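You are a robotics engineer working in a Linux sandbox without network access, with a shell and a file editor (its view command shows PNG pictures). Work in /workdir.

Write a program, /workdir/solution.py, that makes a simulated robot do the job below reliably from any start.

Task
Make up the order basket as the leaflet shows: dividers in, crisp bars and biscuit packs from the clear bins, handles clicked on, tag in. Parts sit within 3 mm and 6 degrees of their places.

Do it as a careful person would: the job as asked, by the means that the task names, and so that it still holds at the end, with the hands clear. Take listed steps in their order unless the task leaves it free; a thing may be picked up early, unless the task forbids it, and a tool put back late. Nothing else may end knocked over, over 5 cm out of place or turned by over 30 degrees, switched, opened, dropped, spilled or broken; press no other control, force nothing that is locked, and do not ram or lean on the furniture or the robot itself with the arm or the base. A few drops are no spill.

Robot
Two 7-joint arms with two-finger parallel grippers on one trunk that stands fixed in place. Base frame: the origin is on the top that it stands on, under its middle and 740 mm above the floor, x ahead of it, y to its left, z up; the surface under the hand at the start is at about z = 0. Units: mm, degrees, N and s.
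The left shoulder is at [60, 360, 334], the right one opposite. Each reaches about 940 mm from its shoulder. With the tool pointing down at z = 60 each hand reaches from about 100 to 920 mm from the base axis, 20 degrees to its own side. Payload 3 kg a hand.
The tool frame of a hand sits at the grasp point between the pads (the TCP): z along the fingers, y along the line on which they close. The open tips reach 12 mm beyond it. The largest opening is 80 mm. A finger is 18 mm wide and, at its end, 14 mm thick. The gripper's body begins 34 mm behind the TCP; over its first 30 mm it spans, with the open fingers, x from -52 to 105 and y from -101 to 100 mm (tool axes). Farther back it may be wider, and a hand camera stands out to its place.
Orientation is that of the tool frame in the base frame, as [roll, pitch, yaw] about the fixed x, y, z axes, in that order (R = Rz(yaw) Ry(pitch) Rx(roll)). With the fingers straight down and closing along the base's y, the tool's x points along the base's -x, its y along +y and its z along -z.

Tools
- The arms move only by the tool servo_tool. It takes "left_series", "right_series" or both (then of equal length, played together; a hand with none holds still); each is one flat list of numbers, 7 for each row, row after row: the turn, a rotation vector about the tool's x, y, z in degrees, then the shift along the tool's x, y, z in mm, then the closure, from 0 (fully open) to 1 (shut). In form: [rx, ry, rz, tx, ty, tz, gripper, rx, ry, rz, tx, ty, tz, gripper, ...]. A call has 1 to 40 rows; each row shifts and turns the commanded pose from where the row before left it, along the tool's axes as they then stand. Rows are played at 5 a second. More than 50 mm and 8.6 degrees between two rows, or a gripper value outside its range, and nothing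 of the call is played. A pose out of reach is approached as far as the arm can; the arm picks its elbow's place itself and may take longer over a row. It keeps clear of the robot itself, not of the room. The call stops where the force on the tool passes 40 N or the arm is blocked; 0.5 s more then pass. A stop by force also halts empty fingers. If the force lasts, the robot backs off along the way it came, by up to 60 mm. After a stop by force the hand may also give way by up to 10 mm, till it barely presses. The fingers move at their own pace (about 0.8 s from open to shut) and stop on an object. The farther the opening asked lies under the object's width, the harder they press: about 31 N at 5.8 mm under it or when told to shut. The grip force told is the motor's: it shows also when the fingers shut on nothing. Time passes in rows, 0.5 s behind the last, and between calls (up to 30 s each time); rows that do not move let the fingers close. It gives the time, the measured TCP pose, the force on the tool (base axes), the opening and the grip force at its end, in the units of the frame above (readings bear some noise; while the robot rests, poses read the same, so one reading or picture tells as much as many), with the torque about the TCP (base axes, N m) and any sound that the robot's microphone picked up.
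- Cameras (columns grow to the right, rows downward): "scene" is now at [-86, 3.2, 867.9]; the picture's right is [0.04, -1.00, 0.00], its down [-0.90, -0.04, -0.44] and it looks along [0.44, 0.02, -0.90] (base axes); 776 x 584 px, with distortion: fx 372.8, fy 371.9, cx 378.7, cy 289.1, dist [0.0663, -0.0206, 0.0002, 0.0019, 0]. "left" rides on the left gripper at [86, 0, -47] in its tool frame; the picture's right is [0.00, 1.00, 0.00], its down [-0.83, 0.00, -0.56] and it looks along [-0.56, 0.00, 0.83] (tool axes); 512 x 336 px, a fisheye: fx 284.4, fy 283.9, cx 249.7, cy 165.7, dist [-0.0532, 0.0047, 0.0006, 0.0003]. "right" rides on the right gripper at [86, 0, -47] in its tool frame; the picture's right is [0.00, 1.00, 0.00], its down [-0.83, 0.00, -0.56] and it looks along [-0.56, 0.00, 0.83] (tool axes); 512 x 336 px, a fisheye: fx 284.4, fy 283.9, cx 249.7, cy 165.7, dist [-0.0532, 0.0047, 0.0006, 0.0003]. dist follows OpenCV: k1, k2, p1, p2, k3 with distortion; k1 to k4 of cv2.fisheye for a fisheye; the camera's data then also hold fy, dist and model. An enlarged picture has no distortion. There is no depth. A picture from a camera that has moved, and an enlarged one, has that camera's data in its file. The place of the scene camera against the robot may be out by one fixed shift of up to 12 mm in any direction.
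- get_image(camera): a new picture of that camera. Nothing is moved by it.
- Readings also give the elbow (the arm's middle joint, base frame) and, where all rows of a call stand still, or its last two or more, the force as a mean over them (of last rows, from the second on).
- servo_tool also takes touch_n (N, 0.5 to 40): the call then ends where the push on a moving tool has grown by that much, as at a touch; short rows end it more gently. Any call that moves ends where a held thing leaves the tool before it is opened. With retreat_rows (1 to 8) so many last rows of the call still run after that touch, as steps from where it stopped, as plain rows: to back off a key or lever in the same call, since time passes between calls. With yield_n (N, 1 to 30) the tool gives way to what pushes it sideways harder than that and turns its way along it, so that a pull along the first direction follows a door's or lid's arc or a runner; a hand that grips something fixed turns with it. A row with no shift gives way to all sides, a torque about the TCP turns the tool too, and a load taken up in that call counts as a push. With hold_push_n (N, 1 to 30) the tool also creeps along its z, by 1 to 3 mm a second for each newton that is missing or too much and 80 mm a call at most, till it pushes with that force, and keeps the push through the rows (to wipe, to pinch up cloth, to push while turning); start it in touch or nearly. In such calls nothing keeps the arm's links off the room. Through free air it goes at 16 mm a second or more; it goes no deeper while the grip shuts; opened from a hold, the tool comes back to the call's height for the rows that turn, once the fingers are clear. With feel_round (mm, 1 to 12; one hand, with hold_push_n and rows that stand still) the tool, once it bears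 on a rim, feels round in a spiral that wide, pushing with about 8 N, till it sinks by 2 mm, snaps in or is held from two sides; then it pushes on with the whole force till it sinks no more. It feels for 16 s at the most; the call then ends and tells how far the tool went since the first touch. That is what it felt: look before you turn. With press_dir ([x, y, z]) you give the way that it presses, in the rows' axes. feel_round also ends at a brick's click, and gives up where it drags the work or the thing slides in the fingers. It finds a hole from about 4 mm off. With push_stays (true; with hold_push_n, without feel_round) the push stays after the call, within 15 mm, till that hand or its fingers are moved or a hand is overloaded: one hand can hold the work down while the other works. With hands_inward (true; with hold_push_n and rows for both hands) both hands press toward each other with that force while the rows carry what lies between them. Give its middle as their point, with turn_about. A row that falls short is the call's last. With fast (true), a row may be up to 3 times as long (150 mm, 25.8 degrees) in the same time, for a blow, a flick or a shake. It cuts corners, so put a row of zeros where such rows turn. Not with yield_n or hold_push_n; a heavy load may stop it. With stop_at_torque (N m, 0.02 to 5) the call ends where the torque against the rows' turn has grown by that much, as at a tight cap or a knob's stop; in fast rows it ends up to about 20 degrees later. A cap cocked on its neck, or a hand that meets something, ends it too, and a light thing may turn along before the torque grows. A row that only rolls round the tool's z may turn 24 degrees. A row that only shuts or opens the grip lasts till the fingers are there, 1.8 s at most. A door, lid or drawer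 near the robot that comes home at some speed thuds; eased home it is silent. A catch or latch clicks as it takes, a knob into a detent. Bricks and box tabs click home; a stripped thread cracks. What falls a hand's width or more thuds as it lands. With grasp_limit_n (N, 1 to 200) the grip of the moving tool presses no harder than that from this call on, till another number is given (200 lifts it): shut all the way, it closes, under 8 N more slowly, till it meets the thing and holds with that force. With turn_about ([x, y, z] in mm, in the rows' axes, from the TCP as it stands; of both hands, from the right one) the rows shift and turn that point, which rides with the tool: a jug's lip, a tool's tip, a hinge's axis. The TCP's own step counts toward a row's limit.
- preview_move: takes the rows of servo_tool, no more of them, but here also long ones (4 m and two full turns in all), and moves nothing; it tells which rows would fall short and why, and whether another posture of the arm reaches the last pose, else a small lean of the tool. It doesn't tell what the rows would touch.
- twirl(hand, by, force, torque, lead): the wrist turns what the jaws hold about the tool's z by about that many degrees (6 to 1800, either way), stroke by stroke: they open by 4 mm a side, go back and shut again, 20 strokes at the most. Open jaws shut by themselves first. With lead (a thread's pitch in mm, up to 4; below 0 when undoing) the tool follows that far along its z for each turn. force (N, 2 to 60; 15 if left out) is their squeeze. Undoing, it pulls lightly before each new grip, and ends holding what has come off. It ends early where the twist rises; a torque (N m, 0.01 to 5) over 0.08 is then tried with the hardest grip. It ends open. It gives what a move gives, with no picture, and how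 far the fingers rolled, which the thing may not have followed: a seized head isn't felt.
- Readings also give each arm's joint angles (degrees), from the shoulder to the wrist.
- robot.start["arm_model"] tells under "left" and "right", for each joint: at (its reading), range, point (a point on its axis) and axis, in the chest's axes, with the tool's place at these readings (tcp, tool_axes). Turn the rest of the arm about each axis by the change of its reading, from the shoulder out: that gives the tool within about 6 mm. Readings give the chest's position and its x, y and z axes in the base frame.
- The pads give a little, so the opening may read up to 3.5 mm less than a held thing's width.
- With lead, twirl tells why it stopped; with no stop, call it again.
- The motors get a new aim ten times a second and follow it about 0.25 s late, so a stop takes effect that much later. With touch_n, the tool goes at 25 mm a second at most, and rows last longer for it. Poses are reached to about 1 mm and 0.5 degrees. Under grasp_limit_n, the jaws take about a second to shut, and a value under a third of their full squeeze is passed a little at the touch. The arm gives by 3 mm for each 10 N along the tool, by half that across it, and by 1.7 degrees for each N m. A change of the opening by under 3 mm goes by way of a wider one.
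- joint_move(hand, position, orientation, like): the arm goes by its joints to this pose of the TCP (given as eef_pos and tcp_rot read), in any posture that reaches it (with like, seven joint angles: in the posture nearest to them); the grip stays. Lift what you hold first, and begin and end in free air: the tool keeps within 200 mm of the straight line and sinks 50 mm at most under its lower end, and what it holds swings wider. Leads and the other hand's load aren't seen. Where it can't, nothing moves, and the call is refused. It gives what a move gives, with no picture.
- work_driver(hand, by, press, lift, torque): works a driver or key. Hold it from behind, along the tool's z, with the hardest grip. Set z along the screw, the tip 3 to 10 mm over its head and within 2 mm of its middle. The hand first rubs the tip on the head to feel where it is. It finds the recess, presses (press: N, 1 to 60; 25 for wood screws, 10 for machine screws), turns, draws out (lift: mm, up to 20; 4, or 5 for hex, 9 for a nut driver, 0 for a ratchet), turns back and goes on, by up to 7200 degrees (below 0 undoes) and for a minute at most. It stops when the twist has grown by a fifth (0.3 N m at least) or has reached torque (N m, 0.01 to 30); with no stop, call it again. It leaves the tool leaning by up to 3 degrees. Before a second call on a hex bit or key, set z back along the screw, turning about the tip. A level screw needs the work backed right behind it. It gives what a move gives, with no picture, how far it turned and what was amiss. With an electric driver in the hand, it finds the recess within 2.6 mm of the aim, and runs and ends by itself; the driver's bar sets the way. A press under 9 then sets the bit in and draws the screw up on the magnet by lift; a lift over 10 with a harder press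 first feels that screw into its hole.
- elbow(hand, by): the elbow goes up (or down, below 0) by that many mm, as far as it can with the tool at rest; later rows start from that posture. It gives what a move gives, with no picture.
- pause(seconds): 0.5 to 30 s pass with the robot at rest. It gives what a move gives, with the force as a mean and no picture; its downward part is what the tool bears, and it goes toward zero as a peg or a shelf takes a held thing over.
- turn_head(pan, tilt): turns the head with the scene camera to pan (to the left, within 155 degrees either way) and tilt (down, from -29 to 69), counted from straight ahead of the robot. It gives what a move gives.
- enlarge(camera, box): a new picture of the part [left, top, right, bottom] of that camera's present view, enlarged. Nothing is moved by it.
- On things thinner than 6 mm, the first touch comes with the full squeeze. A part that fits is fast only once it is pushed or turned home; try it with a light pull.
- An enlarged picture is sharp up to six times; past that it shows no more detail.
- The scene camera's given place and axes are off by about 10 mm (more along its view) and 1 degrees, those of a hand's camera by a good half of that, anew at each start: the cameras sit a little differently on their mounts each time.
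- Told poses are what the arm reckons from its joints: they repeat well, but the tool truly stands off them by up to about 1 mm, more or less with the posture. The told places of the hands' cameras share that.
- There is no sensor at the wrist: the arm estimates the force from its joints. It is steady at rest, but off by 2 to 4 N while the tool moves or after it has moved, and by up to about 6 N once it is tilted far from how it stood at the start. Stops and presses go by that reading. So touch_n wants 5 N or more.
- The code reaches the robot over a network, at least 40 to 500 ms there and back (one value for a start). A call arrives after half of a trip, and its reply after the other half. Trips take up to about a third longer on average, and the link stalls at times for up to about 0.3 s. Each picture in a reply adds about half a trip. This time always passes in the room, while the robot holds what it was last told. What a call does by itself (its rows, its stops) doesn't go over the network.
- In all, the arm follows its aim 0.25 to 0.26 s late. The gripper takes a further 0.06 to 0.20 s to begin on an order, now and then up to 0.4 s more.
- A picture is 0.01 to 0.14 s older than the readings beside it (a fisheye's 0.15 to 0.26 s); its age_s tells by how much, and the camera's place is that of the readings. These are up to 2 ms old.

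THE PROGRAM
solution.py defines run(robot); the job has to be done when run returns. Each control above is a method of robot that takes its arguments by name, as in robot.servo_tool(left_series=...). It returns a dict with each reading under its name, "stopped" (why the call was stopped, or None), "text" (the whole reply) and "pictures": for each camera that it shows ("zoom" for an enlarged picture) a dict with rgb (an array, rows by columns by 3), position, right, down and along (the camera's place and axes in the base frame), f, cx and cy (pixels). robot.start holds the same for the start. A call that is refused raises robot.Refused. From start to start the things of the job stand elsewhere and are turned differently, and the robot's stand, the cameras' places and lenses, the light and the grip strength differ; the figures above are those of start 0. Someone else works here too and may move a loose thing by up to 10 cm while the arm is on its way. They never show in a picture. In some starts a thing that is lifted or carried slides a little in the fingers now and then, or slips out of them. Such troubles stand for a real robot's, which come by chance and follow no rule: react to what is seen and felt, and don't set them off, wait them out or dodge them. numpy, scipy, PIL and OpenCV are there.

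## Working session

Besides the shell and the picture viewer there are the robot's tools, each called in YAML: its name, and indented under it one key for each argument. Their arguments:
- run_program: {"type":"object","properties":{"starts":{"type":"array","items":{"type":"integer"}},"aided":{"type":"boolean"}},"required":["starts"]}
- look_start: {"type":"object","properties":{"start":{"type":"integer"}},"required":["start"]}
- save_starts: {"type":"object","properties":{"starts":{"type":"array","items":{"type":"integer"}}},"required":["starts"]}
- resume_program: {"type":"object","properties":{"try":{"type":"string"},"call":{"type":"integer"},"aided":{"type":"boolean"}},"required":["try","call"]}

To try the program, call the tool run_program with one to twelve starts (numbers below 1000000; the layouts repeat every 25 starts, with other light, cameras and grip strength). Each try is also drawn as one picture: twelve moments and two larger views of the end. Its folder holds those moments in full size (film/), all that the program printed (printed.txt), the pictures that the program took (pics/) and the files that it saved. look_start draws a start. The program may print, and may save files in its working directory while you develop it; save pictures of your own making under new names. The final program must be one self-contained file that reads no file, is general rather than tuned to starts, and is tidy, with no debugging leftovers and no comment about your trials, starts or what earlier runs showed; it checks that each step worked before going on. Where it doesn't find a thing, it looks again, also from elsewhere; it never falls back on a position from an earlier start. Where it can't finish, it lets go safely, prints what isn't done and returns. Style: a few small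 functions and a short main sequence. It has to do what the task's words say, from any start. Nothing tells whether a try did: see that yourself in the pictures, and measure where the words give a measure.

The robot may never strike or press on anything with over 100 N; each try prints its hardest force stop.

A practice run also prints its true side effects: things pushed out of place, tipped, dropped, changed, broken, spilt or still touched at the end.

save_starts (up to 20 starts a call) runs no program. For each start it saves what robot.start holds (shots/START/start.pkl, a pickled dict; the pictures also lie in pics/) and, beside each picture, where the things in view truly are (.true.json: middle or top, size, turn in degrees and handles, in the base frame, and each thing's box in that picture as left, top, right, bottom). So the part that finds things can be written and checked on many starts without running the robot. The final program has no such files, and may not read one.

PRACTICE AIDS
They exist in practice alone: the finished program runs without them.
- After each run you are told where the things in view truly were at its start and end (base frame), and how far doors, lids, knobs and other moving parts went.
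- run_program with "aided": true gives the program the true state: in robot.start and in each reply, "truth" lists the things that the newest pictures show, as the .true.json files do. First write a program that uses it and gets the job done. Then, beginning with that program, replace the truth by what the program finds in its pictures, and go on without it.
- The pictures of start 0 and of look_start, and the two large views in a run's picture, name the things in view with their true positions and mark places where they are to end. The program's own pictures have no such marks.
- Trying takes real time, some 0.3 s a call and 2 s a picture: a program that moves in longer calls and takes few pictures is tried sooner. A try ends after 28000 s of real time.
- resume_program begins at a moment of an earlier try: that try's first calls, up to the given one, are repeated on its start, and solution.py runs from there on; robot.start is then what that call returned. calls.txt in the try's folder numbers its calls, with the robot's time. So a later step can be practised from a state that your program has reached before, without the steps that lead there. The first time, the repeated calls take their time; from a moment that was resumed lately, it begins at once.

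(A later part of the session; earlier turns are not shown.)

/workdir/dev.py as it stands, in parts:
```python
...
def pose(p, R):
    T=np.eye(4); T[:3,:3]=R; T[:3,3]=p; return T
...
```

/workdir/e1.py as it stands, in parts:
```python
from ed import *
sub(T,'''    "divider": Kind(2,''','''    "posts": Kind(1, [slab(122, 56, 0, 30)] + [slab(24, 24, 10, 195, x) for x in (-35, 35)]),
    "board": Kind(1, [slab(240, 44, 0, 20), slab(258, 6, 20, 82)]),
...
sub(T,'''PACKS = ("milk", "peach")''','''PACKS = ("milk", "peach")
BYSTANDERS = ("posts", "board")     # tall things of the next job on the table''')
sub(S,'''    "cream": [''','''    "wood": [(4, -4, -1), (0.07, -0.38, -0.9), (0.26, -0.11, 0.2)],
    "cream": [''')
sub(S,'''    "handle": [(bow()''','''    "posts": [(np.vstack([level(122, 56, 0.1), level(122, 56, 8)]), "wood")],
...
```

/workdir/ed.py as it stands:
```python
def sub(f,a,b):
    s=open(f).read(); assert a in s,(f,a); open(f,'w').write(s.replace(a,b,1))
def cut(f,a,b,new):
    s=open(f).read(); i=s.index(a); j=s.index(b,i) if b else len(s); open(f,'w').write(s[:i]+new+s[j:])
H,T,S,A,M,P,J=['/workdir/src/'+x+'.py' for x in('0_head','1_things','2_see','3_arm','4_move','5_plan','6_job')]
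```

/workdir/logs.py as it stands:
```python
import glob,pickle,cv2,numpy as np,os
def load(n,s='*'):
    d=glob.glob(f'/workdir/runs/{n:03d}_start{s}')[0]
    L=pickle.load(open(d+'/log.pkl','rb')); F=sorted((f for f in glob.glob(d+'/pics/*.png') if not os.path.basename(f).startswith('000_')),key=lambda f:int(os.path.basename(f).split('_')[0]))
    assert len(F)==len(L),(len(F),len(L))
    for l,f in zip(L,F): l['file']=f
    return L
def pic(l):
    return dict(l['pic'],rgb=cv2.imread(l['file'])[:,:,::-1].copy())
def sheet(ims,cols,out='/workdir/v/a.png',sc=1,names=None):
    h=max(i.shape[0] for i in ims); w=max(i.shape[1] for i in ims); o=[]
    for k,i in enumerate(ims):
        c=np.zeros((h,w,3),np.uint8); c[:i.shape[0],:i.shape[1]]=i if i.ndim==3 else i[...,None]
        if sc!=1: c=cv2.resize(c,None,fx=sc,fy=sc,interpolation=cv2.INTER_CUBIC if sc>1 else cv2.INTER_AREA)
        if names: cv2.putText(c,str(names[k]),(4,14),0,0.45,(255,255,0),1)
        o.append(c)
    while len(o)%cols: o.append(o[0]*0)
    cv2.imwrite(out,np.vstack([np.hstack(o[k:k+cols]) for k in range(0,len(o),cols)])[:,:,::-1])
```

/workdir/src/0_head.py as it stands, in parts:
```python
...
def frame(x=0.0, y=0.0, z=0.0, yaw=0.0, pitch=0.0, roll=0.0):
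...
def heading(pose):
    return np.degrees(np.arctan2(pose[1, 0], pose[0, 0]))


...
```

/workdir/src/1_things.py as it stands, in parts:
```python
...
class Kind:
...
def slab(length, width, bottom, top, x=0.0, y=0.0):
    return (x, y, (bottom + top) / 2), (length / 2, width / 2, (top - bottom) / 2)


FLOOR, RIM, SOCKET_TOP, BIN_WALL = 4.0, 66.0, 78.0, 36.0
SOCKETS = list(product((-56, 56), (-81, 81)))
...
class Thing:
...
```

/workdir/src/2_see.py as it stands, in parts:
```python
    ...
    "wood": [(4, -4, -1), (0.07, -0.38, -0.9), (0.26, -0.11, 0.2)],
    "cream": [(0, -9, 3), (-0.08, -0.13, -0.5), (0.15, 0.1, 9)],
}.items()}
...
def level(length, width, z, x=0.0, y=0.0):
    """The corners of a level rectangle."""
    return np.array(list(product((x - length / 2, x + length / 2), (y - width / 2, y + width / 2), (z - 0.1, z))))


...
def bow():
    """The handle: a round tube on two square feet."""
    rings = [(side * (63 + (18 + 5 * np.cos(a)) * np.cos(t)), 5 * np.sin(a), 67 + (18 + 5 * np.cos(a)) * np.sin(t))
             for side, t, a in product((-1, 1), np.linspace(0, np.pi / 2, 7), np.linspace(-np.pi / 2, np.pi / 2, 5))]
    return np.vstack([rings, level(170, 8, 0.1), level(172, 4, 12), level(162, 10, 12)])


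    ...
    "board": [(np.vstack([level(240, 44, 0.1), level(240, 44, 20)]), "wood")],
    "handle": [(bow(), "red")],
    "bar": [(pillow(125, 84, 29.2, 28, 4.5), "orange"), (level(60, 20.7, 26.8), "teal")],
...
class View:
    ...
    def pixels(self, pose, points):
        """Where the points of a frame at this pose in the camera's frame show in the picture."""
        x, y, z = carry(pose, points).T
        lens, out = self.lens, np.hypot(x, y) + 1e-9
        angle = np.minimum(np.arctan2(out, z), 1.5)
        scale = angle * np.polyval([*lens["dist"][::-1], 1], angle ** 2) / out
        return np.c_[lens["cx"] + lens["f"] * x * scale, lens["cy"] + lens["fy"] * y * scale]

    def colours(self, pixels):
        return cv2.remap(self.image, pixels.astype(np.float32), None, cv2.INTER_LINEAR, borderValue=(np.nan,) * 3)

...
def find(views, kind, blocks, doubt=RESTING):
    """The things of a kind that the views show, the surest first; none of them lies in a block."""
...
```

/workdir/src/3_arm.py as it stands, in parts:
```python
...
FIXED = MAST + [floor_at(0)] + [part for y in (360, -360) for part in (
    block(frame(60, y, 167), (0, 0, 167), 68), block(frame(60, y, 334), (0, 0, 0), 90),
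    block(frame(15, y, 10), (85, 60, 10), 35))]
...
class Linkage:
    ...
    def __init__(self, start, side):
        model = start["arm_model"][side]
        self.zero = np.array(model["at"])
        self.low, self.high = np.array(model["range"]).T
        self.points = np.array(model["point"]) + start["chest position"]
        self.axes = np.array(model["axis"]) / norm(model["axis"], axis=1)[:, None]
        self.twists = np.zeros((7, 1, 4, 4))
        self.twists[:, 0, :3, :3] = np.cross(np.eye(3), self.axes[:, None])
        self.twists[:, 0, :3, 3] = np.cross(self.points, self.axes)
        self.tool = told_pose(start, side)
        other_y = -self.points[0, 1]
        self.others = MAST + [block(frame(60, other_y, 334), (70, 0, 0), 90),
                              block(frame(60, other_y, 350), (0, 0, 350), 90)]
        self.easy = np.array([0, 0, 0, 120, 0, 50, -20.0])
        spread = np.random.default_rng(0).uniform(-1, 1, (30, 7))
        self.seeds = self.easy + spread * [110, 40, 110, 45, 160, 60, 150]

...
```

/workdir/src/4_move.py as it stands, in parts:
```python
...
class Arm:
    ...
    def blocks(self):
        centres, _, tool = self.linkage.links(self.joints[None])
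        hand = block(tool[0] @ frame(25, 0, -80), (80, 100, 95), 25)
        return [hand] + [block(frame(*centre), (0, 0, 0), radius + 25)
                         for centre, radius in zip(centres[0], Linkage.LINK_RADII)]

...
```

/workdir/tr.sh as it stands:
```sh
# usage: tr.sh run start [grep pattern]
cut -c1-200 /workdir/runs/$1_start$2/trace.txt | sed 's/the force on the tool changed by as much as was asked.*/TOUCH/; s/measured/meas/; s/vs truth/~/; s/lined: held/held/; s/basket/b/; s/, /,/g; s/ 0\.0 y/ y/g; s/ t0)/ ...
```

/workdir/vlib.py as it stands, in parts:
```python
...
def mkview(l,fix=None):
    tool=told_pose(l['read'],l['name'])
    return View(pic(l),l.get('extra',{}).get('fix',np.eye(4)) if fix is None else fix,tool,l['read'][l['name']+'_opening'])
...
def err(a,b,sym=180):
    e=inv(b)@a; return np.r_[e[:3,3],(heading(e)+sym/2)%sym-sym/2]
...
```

```bash
cd /workdir; mkdir -p old; for f in devsrc/*.py; do case $f in devsrc/trace.py|devsrc/spy.py) ;; *) mv $f old/;; esac; done; cat > t28.py <<'E'
from vlib import *
ims=[];names=[]
for s in (115,110):
    L=load(23,s)
    P=[l for l in L if 'look_before_pick' in l['tag']]
    print(s,[(l['n'],l['name']) for l in P])
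    for l in P:
        if any('bin' in t['name'] for t in l['truth']):
            pass
    print([ (t['name'],t['centre'],t['yaw'],t.get('size')) for t in L[0]['truth']+L[1]['truth']+L[3]['truth']+L[4]['truth'] if 'bin' in t['name']])
E
python3 t28.py; sh tr.sh 023 115 'PICK|Step' | head -30; sh tr.sh 023 110 'PICK|Step' | head -12
```

```text
115 [(44, 'right'), (78, 'right'), (108, 'right'), (124, 'right'), (129, 'right'), (139, 'right')]
[]
110 [(70, 'right'), (92, 'right'), (117, 'left'), (136, 'left'), (168, 'left'), (201, 'left'), (215, 'left'), (230, 'left'), (245, 'left'), (260, 'left'), (275, 'left'), (290, 'left'), (305, 'left'), (320, 'left'), (334, 'left')]
[]
[38 t=78] PICK divider [457.1,-685.5] right cost 3.4 [0.0,62.0] 30 4 (180,0,0)
[71 t=167] PICK divider [418.9,-418.2] right cost 1.2 [0.0,62.0] 0 4 (0,0,0)
[103 t=224] PICK bar [371.5,-37.7] right cost 12.1 [45.0,27.0] 30 30 (0,0,0)
Step 3: the fingers missed the bar
[120 t=259] PICK bar [284.7,-150.0] right cost 13.0 [-45.0,30.0] 30 30 (180,0,0)
Step 3: the bar is not where it was
[125 t=276] PICK bar [393.9,-29.7] right cost 14.7 [45.0,30.0] 30 30 (180,0,0)
Step 3: the fingers missed the bar
[135 t=305] PICK bar [394.3,-29.8] right cost 17.2 [45.0,27.0] 30 30 (180,-15,0)
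Step 3: the bar is not in its place
Step 3: the bar is not in its place
Step 3: the bar is not in its place
Step 4: no bar was found within reach
Step 4: no bar was found within reach
Step 4: no bar was found within reach
Step 4: no bar was found within reach
Step 4: no bar was found within reach
Step 4: no bar was found within reach
Step 4: no bar was found within reach
Step 4: no bar was found within reach
Step 4: no bar was found within reach
Step 4: no bar was found within reach
[60 t=119] PICK divider [516.9,248.8] right cost 1.0 [0.0,62.0] 0 4 (0,0,0)
[88 t=200] PICK divider [502.9,-21.2] right cost 0.3 [0.0,62.0] 0 4 (0,0,0)
[110 t=239] PICK bar [328.2,386.2] left cost 10.5 [-45.0,27.0] 15 30 (0,0,0)
[132 t=288] PICK bar [332.2,500.9] left cost 8.6 [-45.0,27.0] 15 30 (0,0,0)
[162 t=350] PICK bar [601.0,458.5] left cost 3.9 [-45.0,27.0] 15 30 (180,0,0)
[195 t=423] PICK bar [377.2,621.2] left cost 3.9 [-45.0,27.0] 0 30 (180,0,0)
Step 6: something is in the way of the fingers
[212 t=458] PICK bar [375.8,619.2] left cost 5.1 [-20.0,32.0] 0 30 (180,0,0)
Step 6: something is in the way of the fingers
[226 t=486] PICK bar [377.2,620.2] left cost 6.1 [45.0,27.0] 0 30 (0,0,0)
Step 6: something is in the way of the fingers
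[241 t=518] PICK bar [379.2,619.2] left cost 7.3 [-20.0,28.0] 15 30 (180,0,0)
```

```bash
cd /workdir; cat > t28.py <<'E'
from vlib import *
ims=[];names=[]
for s,ns in ((115,(108,124)),(110,(117,201))):
    L=load(23,s)
    for l in L:
        if l['n'] in ns: ims.append(pic(l)['rgb']); names.append((s,l['n']))
    print(set(t['name'] for l in L for t in l['truth']))
sheet(ims,2,sc=1.9,names=names)
import json
for s in range(25):
    T=json.load(open(f'shots/{s}/pics/000_scene.true.json'))['things']
    print(s,[ {k:v for k,v in t.items() if k!='box'} for t in T if 'bin' in t['name']][:1] if s<2 else len([t for t in T if 'bin' in t['name']]))
E
rm -f v/a.png; python3 t28.py
```

```text
{'clip-on handle', 'basket divider', 'offer star', 'right handle holder', 'number one tile', 'name board holder', 'decimal point tile', 'left handle holder', 'number five tile', 'crisp bar', 'grooved post', 'post holder', 'low crisp bar bin', 'small order basket', 'divider holder', 'milk biscuit pack', 'pick-up tag', 'leaflet', 'peach biscuit pack', 'name board', 'low biscuit pack bin'}
{'clip-on handle', 'low crisp bar bin', 'small order basket', 'basket divider', 'divider holder', 'left handle holder', 'milk biscuit pack', 'pick-up tag', 'name board', 'peach biscuit pack', 'leaflet', 'crisp bar', 'grooved post', 'low biscuit pack bin'}
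0 [{'name': 'low crisp bar bin', 'centre': [335.0, 410.0, 18.0], 'size': [255.0, 160.0, 36.0], 'yaw': -89.0, 'tilt': 0, 'foot_top_z': [0.0, 36.0]}]
1 []
2 0
3 1
4 0
5 0
6 0
7 0
8 0
9 0
10 0
11 1
12 0
13 0
14 1
15 1
16 0
17 1
18 0
19 0
20 0
21 0
22 1
23 1
24 0
```

View /workdir/v/a.png

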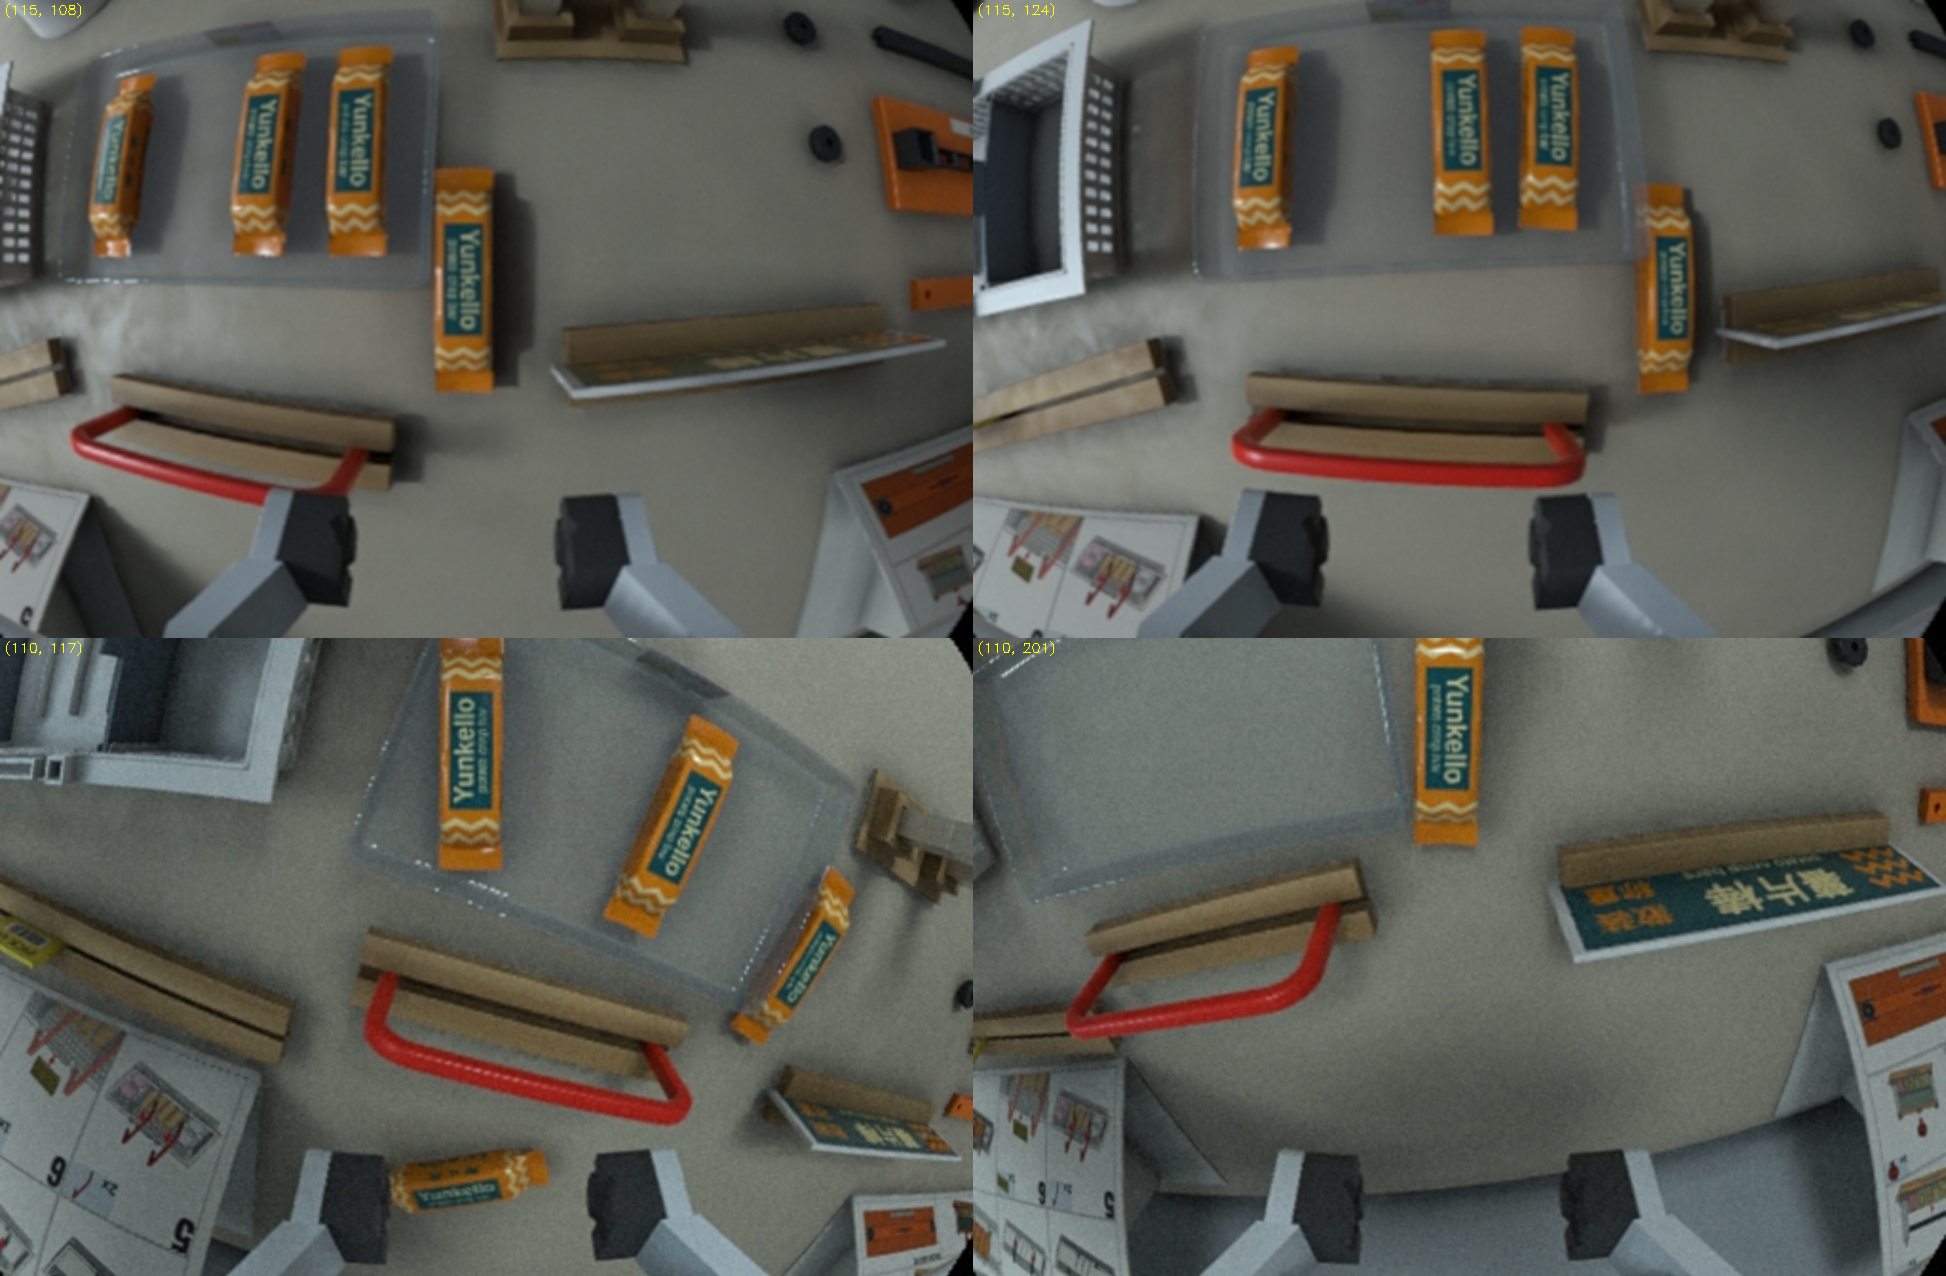

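```bash
cd /workdir; cat > t29.py <<'E'
from vlib import *
import glob,re
# collect views with bins in truth, per run/start
out={}
for d in sorted(glob.glob('runs/0*_start*')):
    n,s=map(int,re.findall(r'\d+',d))
    if not os.path.exists(d+'/log.pkl'): continue
    try: L=load(n,s)
    except Exception as e: continue
    k=[sum(1 for l in L if l['name'] in('left','right') and l.get('truth') and any(nm in t['name'] for t in l['truth'])) for nm in ('bar bin','pack bin')]
    out.setdefault(n,[]).append((s,len(L),k))
for n,v in out.items(): print(n,' '.join('%d:%d/%d/%d'%(s,m,*k) for s,m,k in v))
E
python3 t29.py; cat t24.py | head -30
```

```text
from vlib import *
import glob,re
for d in sorted(glob.glob('runs/01[3-9]_*/log.pkl')+glob.glob('runs/02[01]_*/log.pkl')):
    r,s=map(int,re.search(r'(\d+)_start(\d+)',d).groups())
    try: L=load(r,s)
    except Exception: continue
    if not L or 'fix' not in L[-1].get('extra',{}): continue
    fix={c:[e['extra']['fix'] for e in L if e['cam']==c][-1] for c in('left','right')}
    first=[e for e in L if 'sweep' in e['tag'] or 'measure_camera' in e['tag']]
    V=[mkview(e,fix[e['cam']]) for e in first if not np.allclose(fix[e['cam']],np.eye(4))]
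    later=[e for e in L if e not in first] if 0 else L[len(first):]
    if not later: continue
    cov=FIXED+[b for k,p in later[0]['extra']['things'] for b in Thing(k,p).blocks()]
    t=time.time(); print(r,s,len(V),[(k,[(*np.round(t.pose[:2,3]).astype(int).tolist(),round(heading(t.pose)),round(t.votes,2)) for t in find(V,k,cov)]) for k in BYSTANDERS],'%.1f'%(time.time()-t),flush=True)Traceback (most recent call last):
  File "/workdir/t29.py", line 10, in <module>
    k=[sum(1 for l in L if l['name'] in('left','right') and l.get('truth') and any(nm in t['name'] for t in l['truth'])) for nm in ('bar bin','pack bin')]
       ~~~^^^^^^^^^^^^^^^^^^^^^^^^^^^^^^^^^^^^^^^^^^^^^^^^^^^^^^^^^^^^^^^^^^^^^^^^^^^^^^^^^^^^^^^^^^^^^^^^^^^^^^^^^^^^^^
  File "/workdir/t29.py", line 10, in <genexpr>
    k=[sum(1 for l in L if l['name'] in('left','right') and l.get('truth') and any(nm in t['name'] for t in l['truth'])) for nm in ('bar bin','pack bin')]
                           ~^^^^^^^^
KeyError: 'name'
```

```bash
cd /workdir; sed -i "s/if l\['name'\] in/if l.get('name') in/" t29.py; python3 t29.py
```

```text
6 0:7/0/0
9 0:0/0/0
10 0:14/0/0
11 7:64/5/13
12 7:68/23/35
13 13:13/2/1 16:13/2/0 20:18/2/2 9:18/1/2
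15 7:28/14/2 9:28/8/2
16 2:31/12/8 3:25/7/2 7:45/15/9 9:42/8/4
17 2:48/10/23 3:25/5/2 7:38/17/6 9:67/9/16
18 9:18/3/2
19 103:92/31/19 106:45/5/19
20 100:33/17/2 107:15/2/2
21 106:16/1/5 107:66/17/20 109:70/16/18 113:44/15/11
22 13:0/0/0 38:0/0/0
23 108:81/22/17 110:44/6/7 115:181/58/56 116:81/20/14 131:83/14/46 138:80/16/29
```

```bash
cd /workdir; cat > t30.py <<'E'
from vlib import *
ims=[];names=[]
for n,s in ((12,7),(16,2),(17,9),(19,103),(19,106),(20,100),(21,107),(21,109),(21,113),(23,108),(23,116),(23,131),(23,138),(16,3),(13,20),(13,16)):
    L=[l for l in load(n,s) if l.get('name') in('left','right')]
    def best(l):
        T=[t for t in l['truth'] if ' bin' in t['name']]
        if not T: return -1
        return max((t['box'][2]-t['box'][0])*(t['box'][3]-t['box'][1])*(t['box'][0]>3 and t['box'][1]>3 and t['box'][2]<508)+1 for t in T)
    l=max(L,key=best); ims.append(pic(l)['rgb']); names.append((n,s,l['n']))
sheet(ims,4,sc=0.95,names=names)
E
rm -f v/a.png; python3 t30.py
```

```text
Traceback (most recent call last):
  File "/workdir/t30.py", line 9, in <module>
    l=max(L,key=best); ims.append(pic(l)['rgb']); names.append((n,s,l['n']))
  File "/workdir/t30.py", line 8, in best
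    return max((t['box'][2]-t['box'][0])*(t['box'][3]-t['box'][1])*(t['box'][0]>3 and t['box'][1]>3 and t['box'][2]<508)+1 for t in T)
  File "/workdir/t30.py", line 8, in <genexpr>
    return max((t['box'][2]-t['box'][0])*(t['box'][3]-t['box'][1])*(t['box'][0]>3 and t['box'][1]>3 and t['box'][2]<508)+1 for t in T)
                ~^^^^^^^
KeyError: 'box'
```

View /workdir/v/a.png

```text
The path /workdir/v/a.png does not exist. Please provide a valid path.
```

```bash
cd /workdir; python3 - <<'E'
from vlib import *
L=load(23,108); print([t for l in L for t in l['truth'] if ' bin' in t['name']][0])
E
cat > t30.py <<'E'
from vlib import *
ims=[];names=[]
for n,s in ((12,7),(16,2),(17,9),(19,103),(19,106),(20,100),(21,107),(21,109),(21,113),(23,108),(23,116),(23,131),(23,138),(16,3),(13,20),(13,16)):
    L=[l for l in load(n,s) if l.get('name') in('left','right')]
    def best(l):
        T=[t for t in l['truth'] if ' bin' in t['name']]
        if not T: return -1e9
        p=l['pic']; 
        return max(-norm(np.subtract(t['centre'],np.array(p['position'])+300*np.array(p['along']))) for t in T)
    l=max(L,key=best); ims.append(pic(l)['rgb']); names.append((n,s,l['n']))
sheet(ims,4,sc=0.95,names=names)
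E
rm -f v/a.png; python3 t30.py
```

```text
{'name': 'low crisp bar bin', 'centre': [315.0, 150.0, 18.0], 'size': [255.0, 160.0, 36.0], 'yaw': -90.0, 'tilt': 0, 'foot_top_z': [0.0, 36.0]}
```

View /workdir/v/a.png

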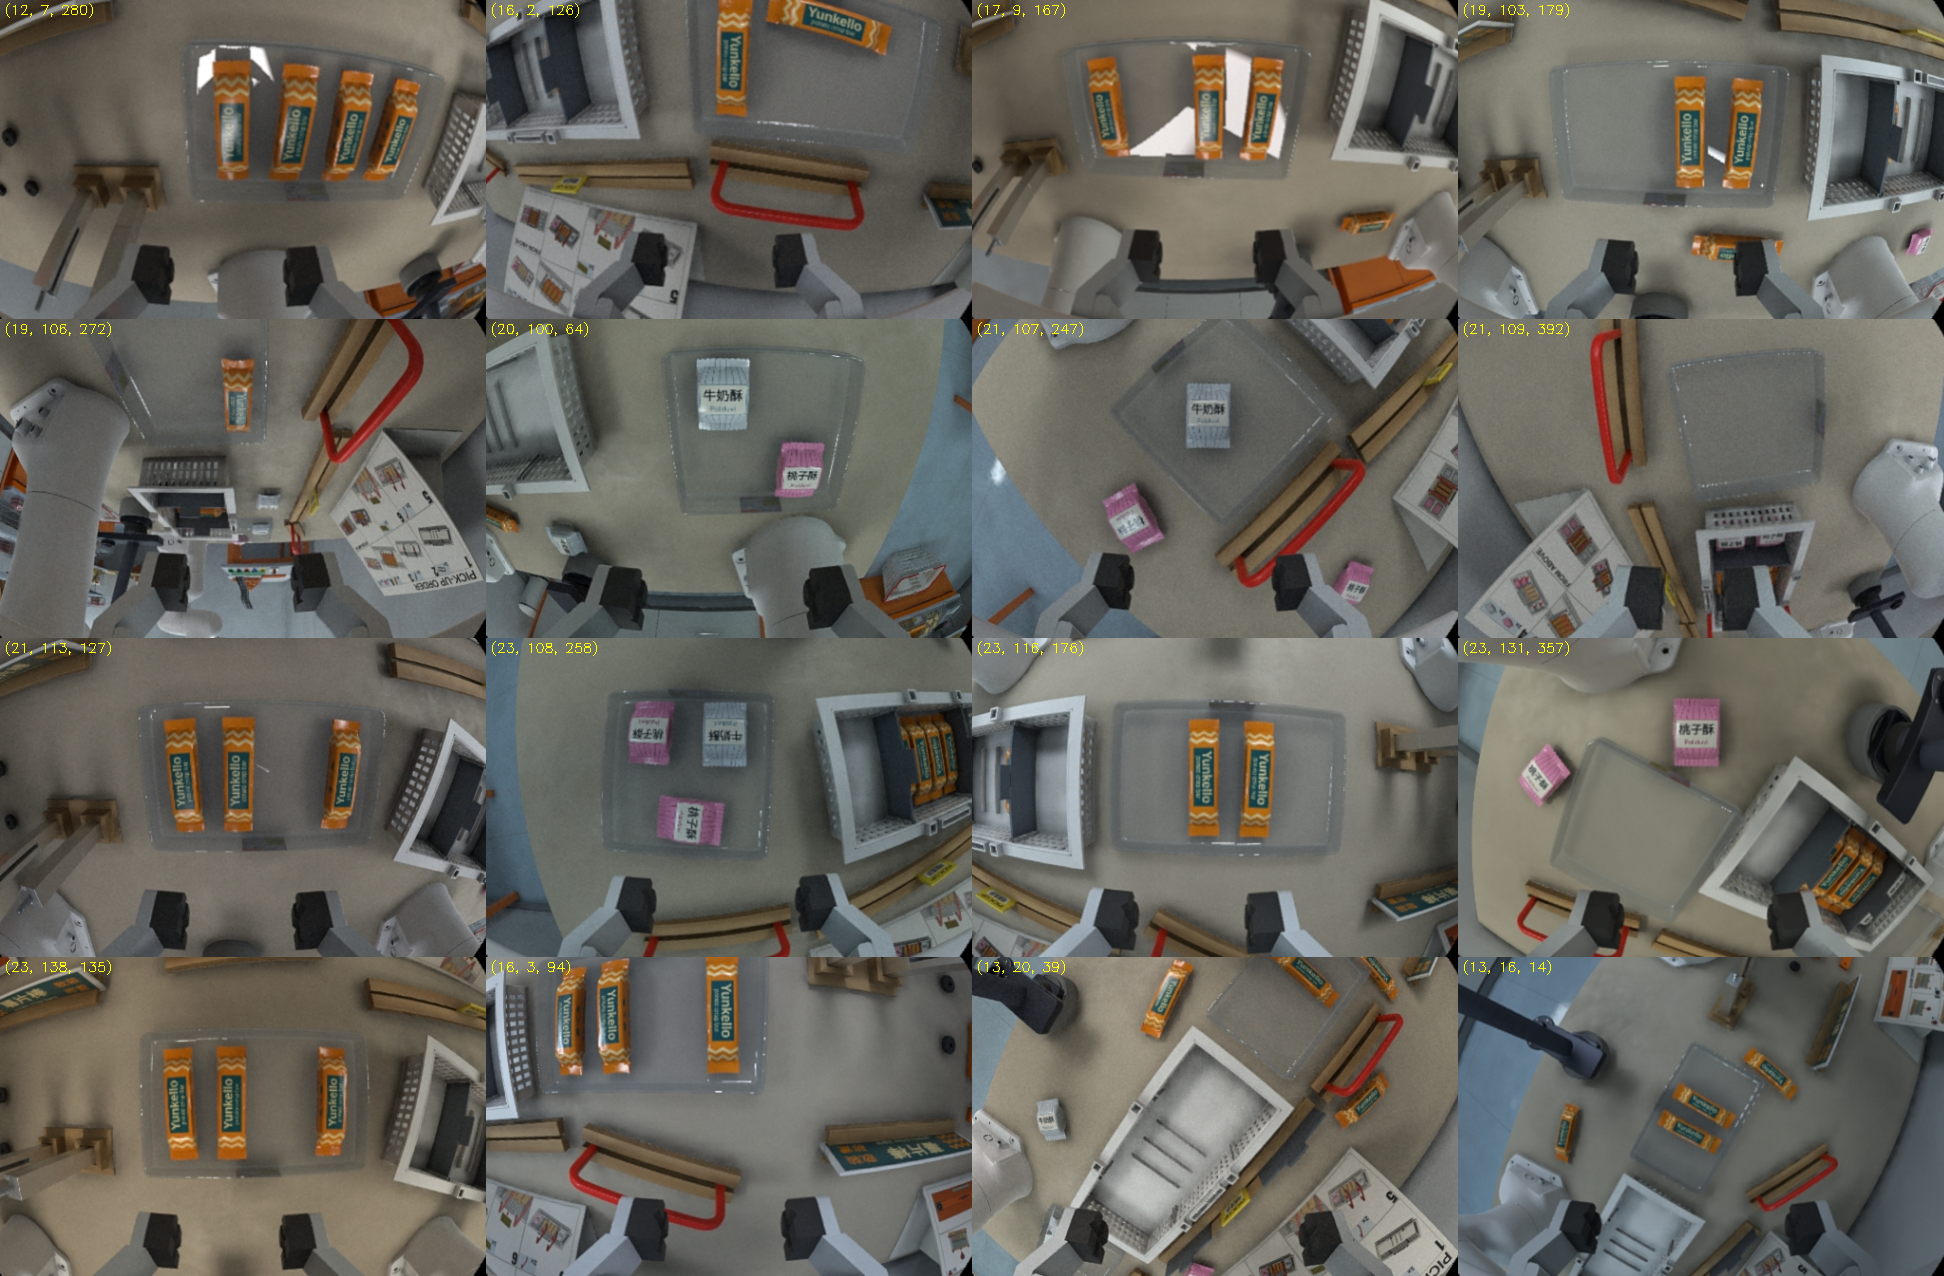

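```bash
cd /workdir; cat > t31.py <<'E'
from vlib import *
ims=[];names=[]
for n,s,k in ((12,7,280),(16,2,126),(20,100,64),(21,107,247),(23,108,258),(23,131,357),(13,20,39),(13,16,14),(23,110,201)):
    l=[l for l in load(n,s) if l.get('n')==k][0]
    v=mkview(l); c=v.image@np.float32([-1,1,0]); m=np.median(c)
    im=np.clip(128+(c-m)*700,0,255).astype(np.uint8); im=np.dstack([im]*3).copy()
    for t in l['truth']:
        if ' bin' in t['name']:
            P=frame(*t['centre'][:2],0,t['yaw']); L,W=t['size'][:2]
            if 'fix' in l.get('extra',{}):
              for x,y in product((-1,1),(-1,1)):
                p=v.pixels(inv(v.pose)@P,np.array([[x*L/2,y*W/2,36]]))[0]; cv2.circle(im,tuple(np.round(p).astype(int).tolist()),1,(255,0,0),-1)
              def col(pts): return np.nanmedian(v.colours(v.pixels(inv(v.pose)@P,np.array(pts,float))[None])[0],0)
              ring=lambda d,z:[(x,s*(W/2+d),z) for x in np.linspace(-L/2+20,L/2-20,15) for s in(-1,1)]+[(s*(L/2+d),y,z) for y in np.linspace(-W/2+20,W/2-20,15) for s in(-1,1)]
              print(n,s,'out',col(ring(6,36)),'rim',col(ring(-4,36)),'in',col(ring(-25,2)))
    ims.append(im); names.append((n,s,k))
sheet(ims,3,sc=1.25,names=names)
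E
rm -f v/a.png; python3 t31.py
```

```text
16 2 out [ 0.04 -0.07 -0.15] rim [ 0.01 -0.02 -0.14] in [ 0.02 -0.04 -0.07]
20 100 out [ 0.06 -0.09  0.22] rim [ 0.02 -0.04  0.1 ] in [ 0.03 -0.04  0.17]
21 107 out [ 0.02 -0.04  0.01] rim [-0.02  0.02 -0.1 ] in [-0.01  0.   -0.01]
23 108 out [ 0.04 -0.06 -0.06] rim [-0.   -0.01 -0.17] in [ 0.01  0.01 -0.09]
23 131 out [ 0.03 -0.02  0.04] rim [ 0.   -0.    0.01] in [ 0.01 -0.01  0.09]
```

View /workdir/v/a.png

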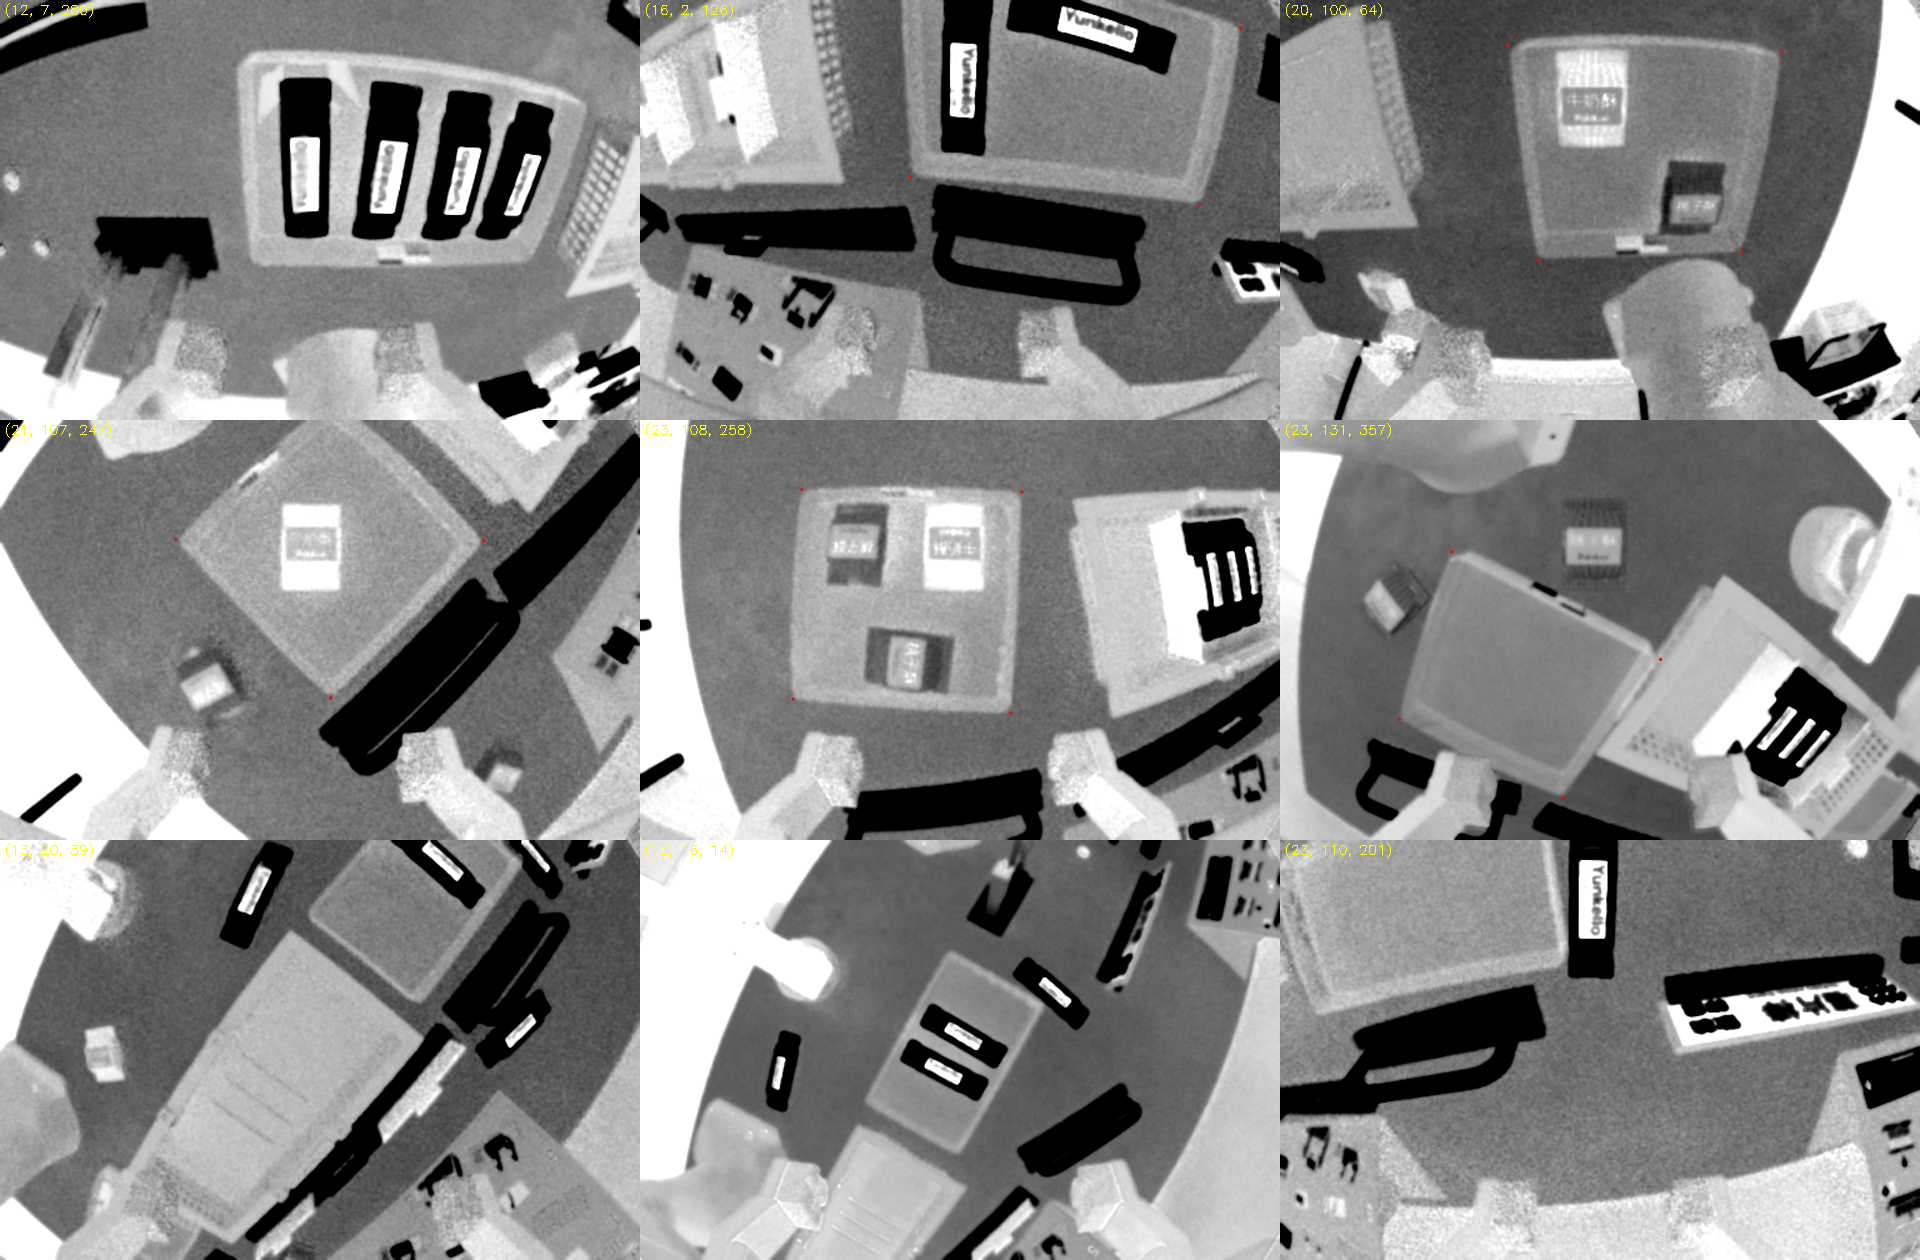

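```bash
cd /workdir; cp -r src src_023; python3 - <<'E'
from ed import *
sub(T,'''BYSTANDERS = ("posts", "board")     # tall things of the next job on the table
''','''BYSTANDERS = ("posts", "board")     # tall things of the next job on the table
BINS = {"bar bin": (255, 160), "pack bin": (190, 185)}
''')
sub(T,'''FLOOR, RIM, SOCKET_TOP''','''def walls(length, width, thickness, height):
    return ([slab(length, thickness, 0, height, y=side * (width - thickness) / 2) for side in (-1, 1)]
            + [slab(thickness, width, 0, height, x=side * (length - thickness) / 2) for side in (-1, 1)])


FLOOR, RIM, SOCKET_TOP''')
sub(T,'''    "divider": Kind(2,''','''    **{name: Kind(1, walls(*size, 6, BIN_WALL)) for name, size in BINS.items()},
    "divider": Kind(2,''')
sub(S,'''    "cream": [''','''    "clear": [(-9, 9, 0), (-0.07, -0.09, -0.6), (0.06, 0.09, 9)],
    "cream": [''')
sub(S,'''    "handle": [(bow(), "red")],''','''    **{name: [(np.vstack([level(length, width - 12, BIN_WALL), level(length - 12, width, BIN_WALL),
                          level(length - 12, width - 12, 0.1)]), "clear")] for name, (length, width) in BINS.items()},
    "handle": [(bow(), "red")],''')
E
cat > t32.py <<'E'
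from vlib import *
import glob,re
def bintruth(L):
    out={}
    for l in L:
        for t in l['truth']:
            if ' bin' in t['name']: out.setdefault('bar bin' if 'bar' in t['name'] else 'pack bin',frame(*t['centre'][:2],0,t['yaw']))
    return out
def sweep_views(r,s):
    L=load(r,s)
    if not L or 'fix' not in L[-1].get('extra',{}): return
    fix={c:([e['extra']['fix'] for e in L if e['cam']==c] or [np.eye(4)])[-1] for c in('left','right')}
    first=[e for e in L if 'sweep' in e['tag'] or 'measure_camera' in e['tag']]
    V=[mkview(e,fix[e['cam']]) for e in first if not np.allclose(fix[e['cam']],np.eye(4))]
    later=L[len(first):]
    if not later: return
    return L,V,[Thing(k,p) for k,p in later[0]['extra']['things']]
if __name__=='__main__':
  for d in sorted(glob.glob('runs/01[5-9]_*/log.pkl')+glob.glob('runs/02[013]_*/log.pkl')):
    r,s=map(int,re.search(r'(\d+)_start(\d+)',d).groups())
    g=sweep_views(r,s)
    if not g: continue
    L,V,things=g; BT=bintruth(L)
    cov=FIXED+[b for t in things if t.kind in('basket','leaflet') for b in t.blocks()]
    t=time.time(); print(r,s,len(V),[(k,[(*np.round(t.pose[:2,3]).astype(int).tolist(),round(heading(t.pose)),round(t.votes,2),err(t.pose,BT[k])[[0,1,3]].round(1).tolist() if k in BT else None) for t in find(V,k,cov)]) for k in BINS],'%.1f'%(time.time()-t),flush=True)
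E
OMP_NUM_THREADS=1 python3 t32.py 2>&1 | sed 's/np.float64//g'
```

```text
15 7 7 [('bar bin', [(342, 321, -92, (1.08), [-0.3, 0.5, 0.1])]), ('pack bin', [])] 15.2
15 9 15 [('bar bin', [(317, 155, -95, (1.86), [2.7, -1.3, 0.3])]), ('pack bin', [(310, -508, -90, (1.22), [-1.7, -0.5, 0.3])])] 28.3
16 2 7 [('bar bin', [(315, 157, -90, (1.07), [0.2, -1.8, 0.5])]), ('pack bin', [(309, -510, -90, (0.4), [-0.1, -0.9, -0.2])])] 13.5
16 3 8 [('bar bin', [(317, -40, -93, (0.96), [1.7, -0.2, 0.6])]), ('pack bin', [(389, -728, -90, (0.7), [1.8, -0.5, 0.1])])] 17.0
16 7 15 [('bar bin', [(342, 322, -92, (1.54), [-0.5, 0.6, 0.1])]), ('pack bin', [(312, -361, -89, (1.49), [0.7, 2.3, 0.6]), (321, -357, -90, (0.53), [-3.0, 10.7, 0.3])])] 32.2
16 9 15 [('bar bin', [(318, 156, -94, (1.73), [1.8, -1.1, 0.6])]), ('pack bin', [(308, -509, -90, (1.15), [-1.4, -2.0, 0.1])])] 27.5
17 2 7 [('bar bin', [(316, 157, -90, (1.07), [-0.1, -1.3, 0.3])]), ('pack bin', [(309, -509, -90, (0.36), [-1.0, -0.5, 0.2])])] 12.6
17 3 8 [('bar bin', [(317, -39, -94, (0.97), [0.5, 0.3, 0.3])]), ('pack bin', [(389, -728, -90, (0.72), [1.6, -1.0, -0.2])])] 15.2
17 7 7 [('bar bin', [(341, 322, -92, (1.07), [-1.0, 0.4, 0.1]), (285, -344, -1, (0.06), [667.0, -32.9, -88.7])]), ('pack bin', [(313, -355, 0, (0.3), [-4.8, 3.4, 89.7])])] 14.4
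17 9 15 [('bar bin', [(317, 157, -94, (1.75), [0.8, -2.1, 0.7])]), ('pack bin', [(310, -508, -90, (1.18), [-1.9, -0.4, 0.1])])] 27.9
18 9 15 [('bar bin', [(317, 157, -94, (1.75), [1.0, -2.0, 0.7])]), ('pack bin', [(310, -508, -90, (1.17), [-2.2, -0.3, -0.0])])] 33.2
19 103 8 [('bar bin', [(315, -41, -93, (0.99), [3.0, -1.7, 0.8])]), ('pack bin', [(390, -724, -90, (0.73), [-2.0, -0.3, -0.0])])] 14.2
19 106 15 [('bar bin', [(242, 445, -90, (1.05), [2.4, 0.9, -0.5])]), ('pack bin', [(231, 407, -1, (0.25), [-618.2, -29.0, 89.3])])] 31.7
20 100 7 [('bar bin', [(333, 404, -89, (0.99), [6.1, -1.6, 0.2])]), ('pack bin', [(262, -301, -91, (0.41), [-1.8, -1.7, -0.9])])] 14.1
21 106 8 [('bar bin', [(239, 445, -90, (0.53), [2.0, -2.1, -0.1])]), ('pack bin', [])] 16.3
21 107 15 [('bar bin', [(343, 320, -92, (1.66), [0.5, 1.6, 0.2])]), ('pack bin', [(313, -360, -90, (1.3), [0.3, 3.0, -0.0]), (327, 284, -92, (0.09), [-644.3, 16.6, -1.9])])] 34.5
21 109 15 [('bar bin', [(318, 158, -94, (1.71), [0.3, -1.2, 0.7])]), ('pack bin', [(312, -508, -90, (1.31), [-1.7, 2.0, 0.2])])] 31.6
21 113 8 [('bar bin', [(322, -39, -89, (1.02), [-0.1, -0.4, -0.1])]), ('pack bin', [(310, -709, -90, (0.38), [-0.5, 0.5, -0.2])])] 17.3
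23 108 15 [('bar bin', [(313, 151, -90, (1.55), [-0.7, -1.5, 0.2])]), ('pack bin', [(298, -527, -102, (1.5), [-1.7, -0.2, -0.2])])] 30.9
23 110 15 [('bar bin', [(330, 473, -94, (1.13), [-0.7, 0.5, -0.2])]), ('pack bin', [(312, -210, -90, (1.57), [0.0, 2.2, 0.2])])] 30.7
23 115 8 [('bar bin', [(283, -176, -96, (0.86), [-1.4, -0.2, 0.1])]), ('pack bin', [(260, -858, -90, (0.72), [-1.7, 0.5, -0.1])])] 16.0
23 116 8 [('bar bin', [(265, 0, -90, (0.64), [-0.3, -0.5, -0.1])]), ('pack bin', [(269, -703, -90, (0.67), [-2.0, 1.9, 0.5])])] 17.5
23 131 15 [('bar bin', [(244, 447, -90, (1.32), [0.1, 2.9, -0.1])]), ('pack bin', [])] 25.1
23 138 8 [('bar bin', [(322, -43, -89, (1.1), [4.4, 0.4, -0.3])]), ('pack bin', [(310, -709, -90, (0.5), [-1.1, -0.4, -0.4])])] 14.8
```

```bash
cd /workdir; for d in runs/02[0-3]_*; do echo $d $(stat -c '%y' $d/solution.py | cut -c9-19) $(stat -c '%y' $d/pics/000_scene.png | cut -c12-19) $(stat -c '%y' $d/film.png | cut -c12-19) $(wc -l < $d/calls.txt) $(tail -1 $d/trace.txt | cut -c1-60); done
```

```text
runs/020_start100 23 20:44:28 00:00:00 00:00:00 191 [192 t=338] end; cpu 82.8
runs/020_start107 23 20:44:28 00:00:00 00:00:00 55 [56 t=134] end; cpu 74.2
runs/021_start106 23 20:56:12 00:00:00 00:00:00 78 [78 t=170] end; cpu 80.1
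runs/021_start107 23 20:56:18 00:00:00 00:00:00 427 [430 t=854] end; cpu 140.2
runs/021_start109 23 20:56:18 00:00:00 00:00:00 438 [438 t=830] end; cpu 127.5
runs/021_start113 23 20:56:19 00:00:00 00:00:00 368 [368 t=603] end; cpu 89.9
runs/022_start13 23 21:10:41 00:00:00 00:00:00 775 [454 t=1359] end; cpu 11.4
runs/022_start38 23 21:10:40 00:00:00 00:00:00 872 [462 t=1297] end; cpu 10.3
runs/023_start108 23 23:41:44 00:00:00 00:00:00 492 [492 t=968] end; cpu 224.6
runs/023_start110 23 23:42:15 00:00:00 00:00:00 347 [347 t=763] end; cpu 252.1
runs/023_start115 23 23:41:45 00:00:00 00:00:00 687 [687 t=1591] end; cpu 738.5
runs/023_start116 23 23:41:47 00:00:00 00:00:00 595 [597 t=1328] end; cpu 257.2
runs/023_start131 23 23:41:47 00:00:00 00:00:00 511 [512 t=1079] end; cpu 234.4
runs/023_start138 23 23:42:14 00:00:00 00:00:00 507 [508 t=920] end; cpu 200.2
```

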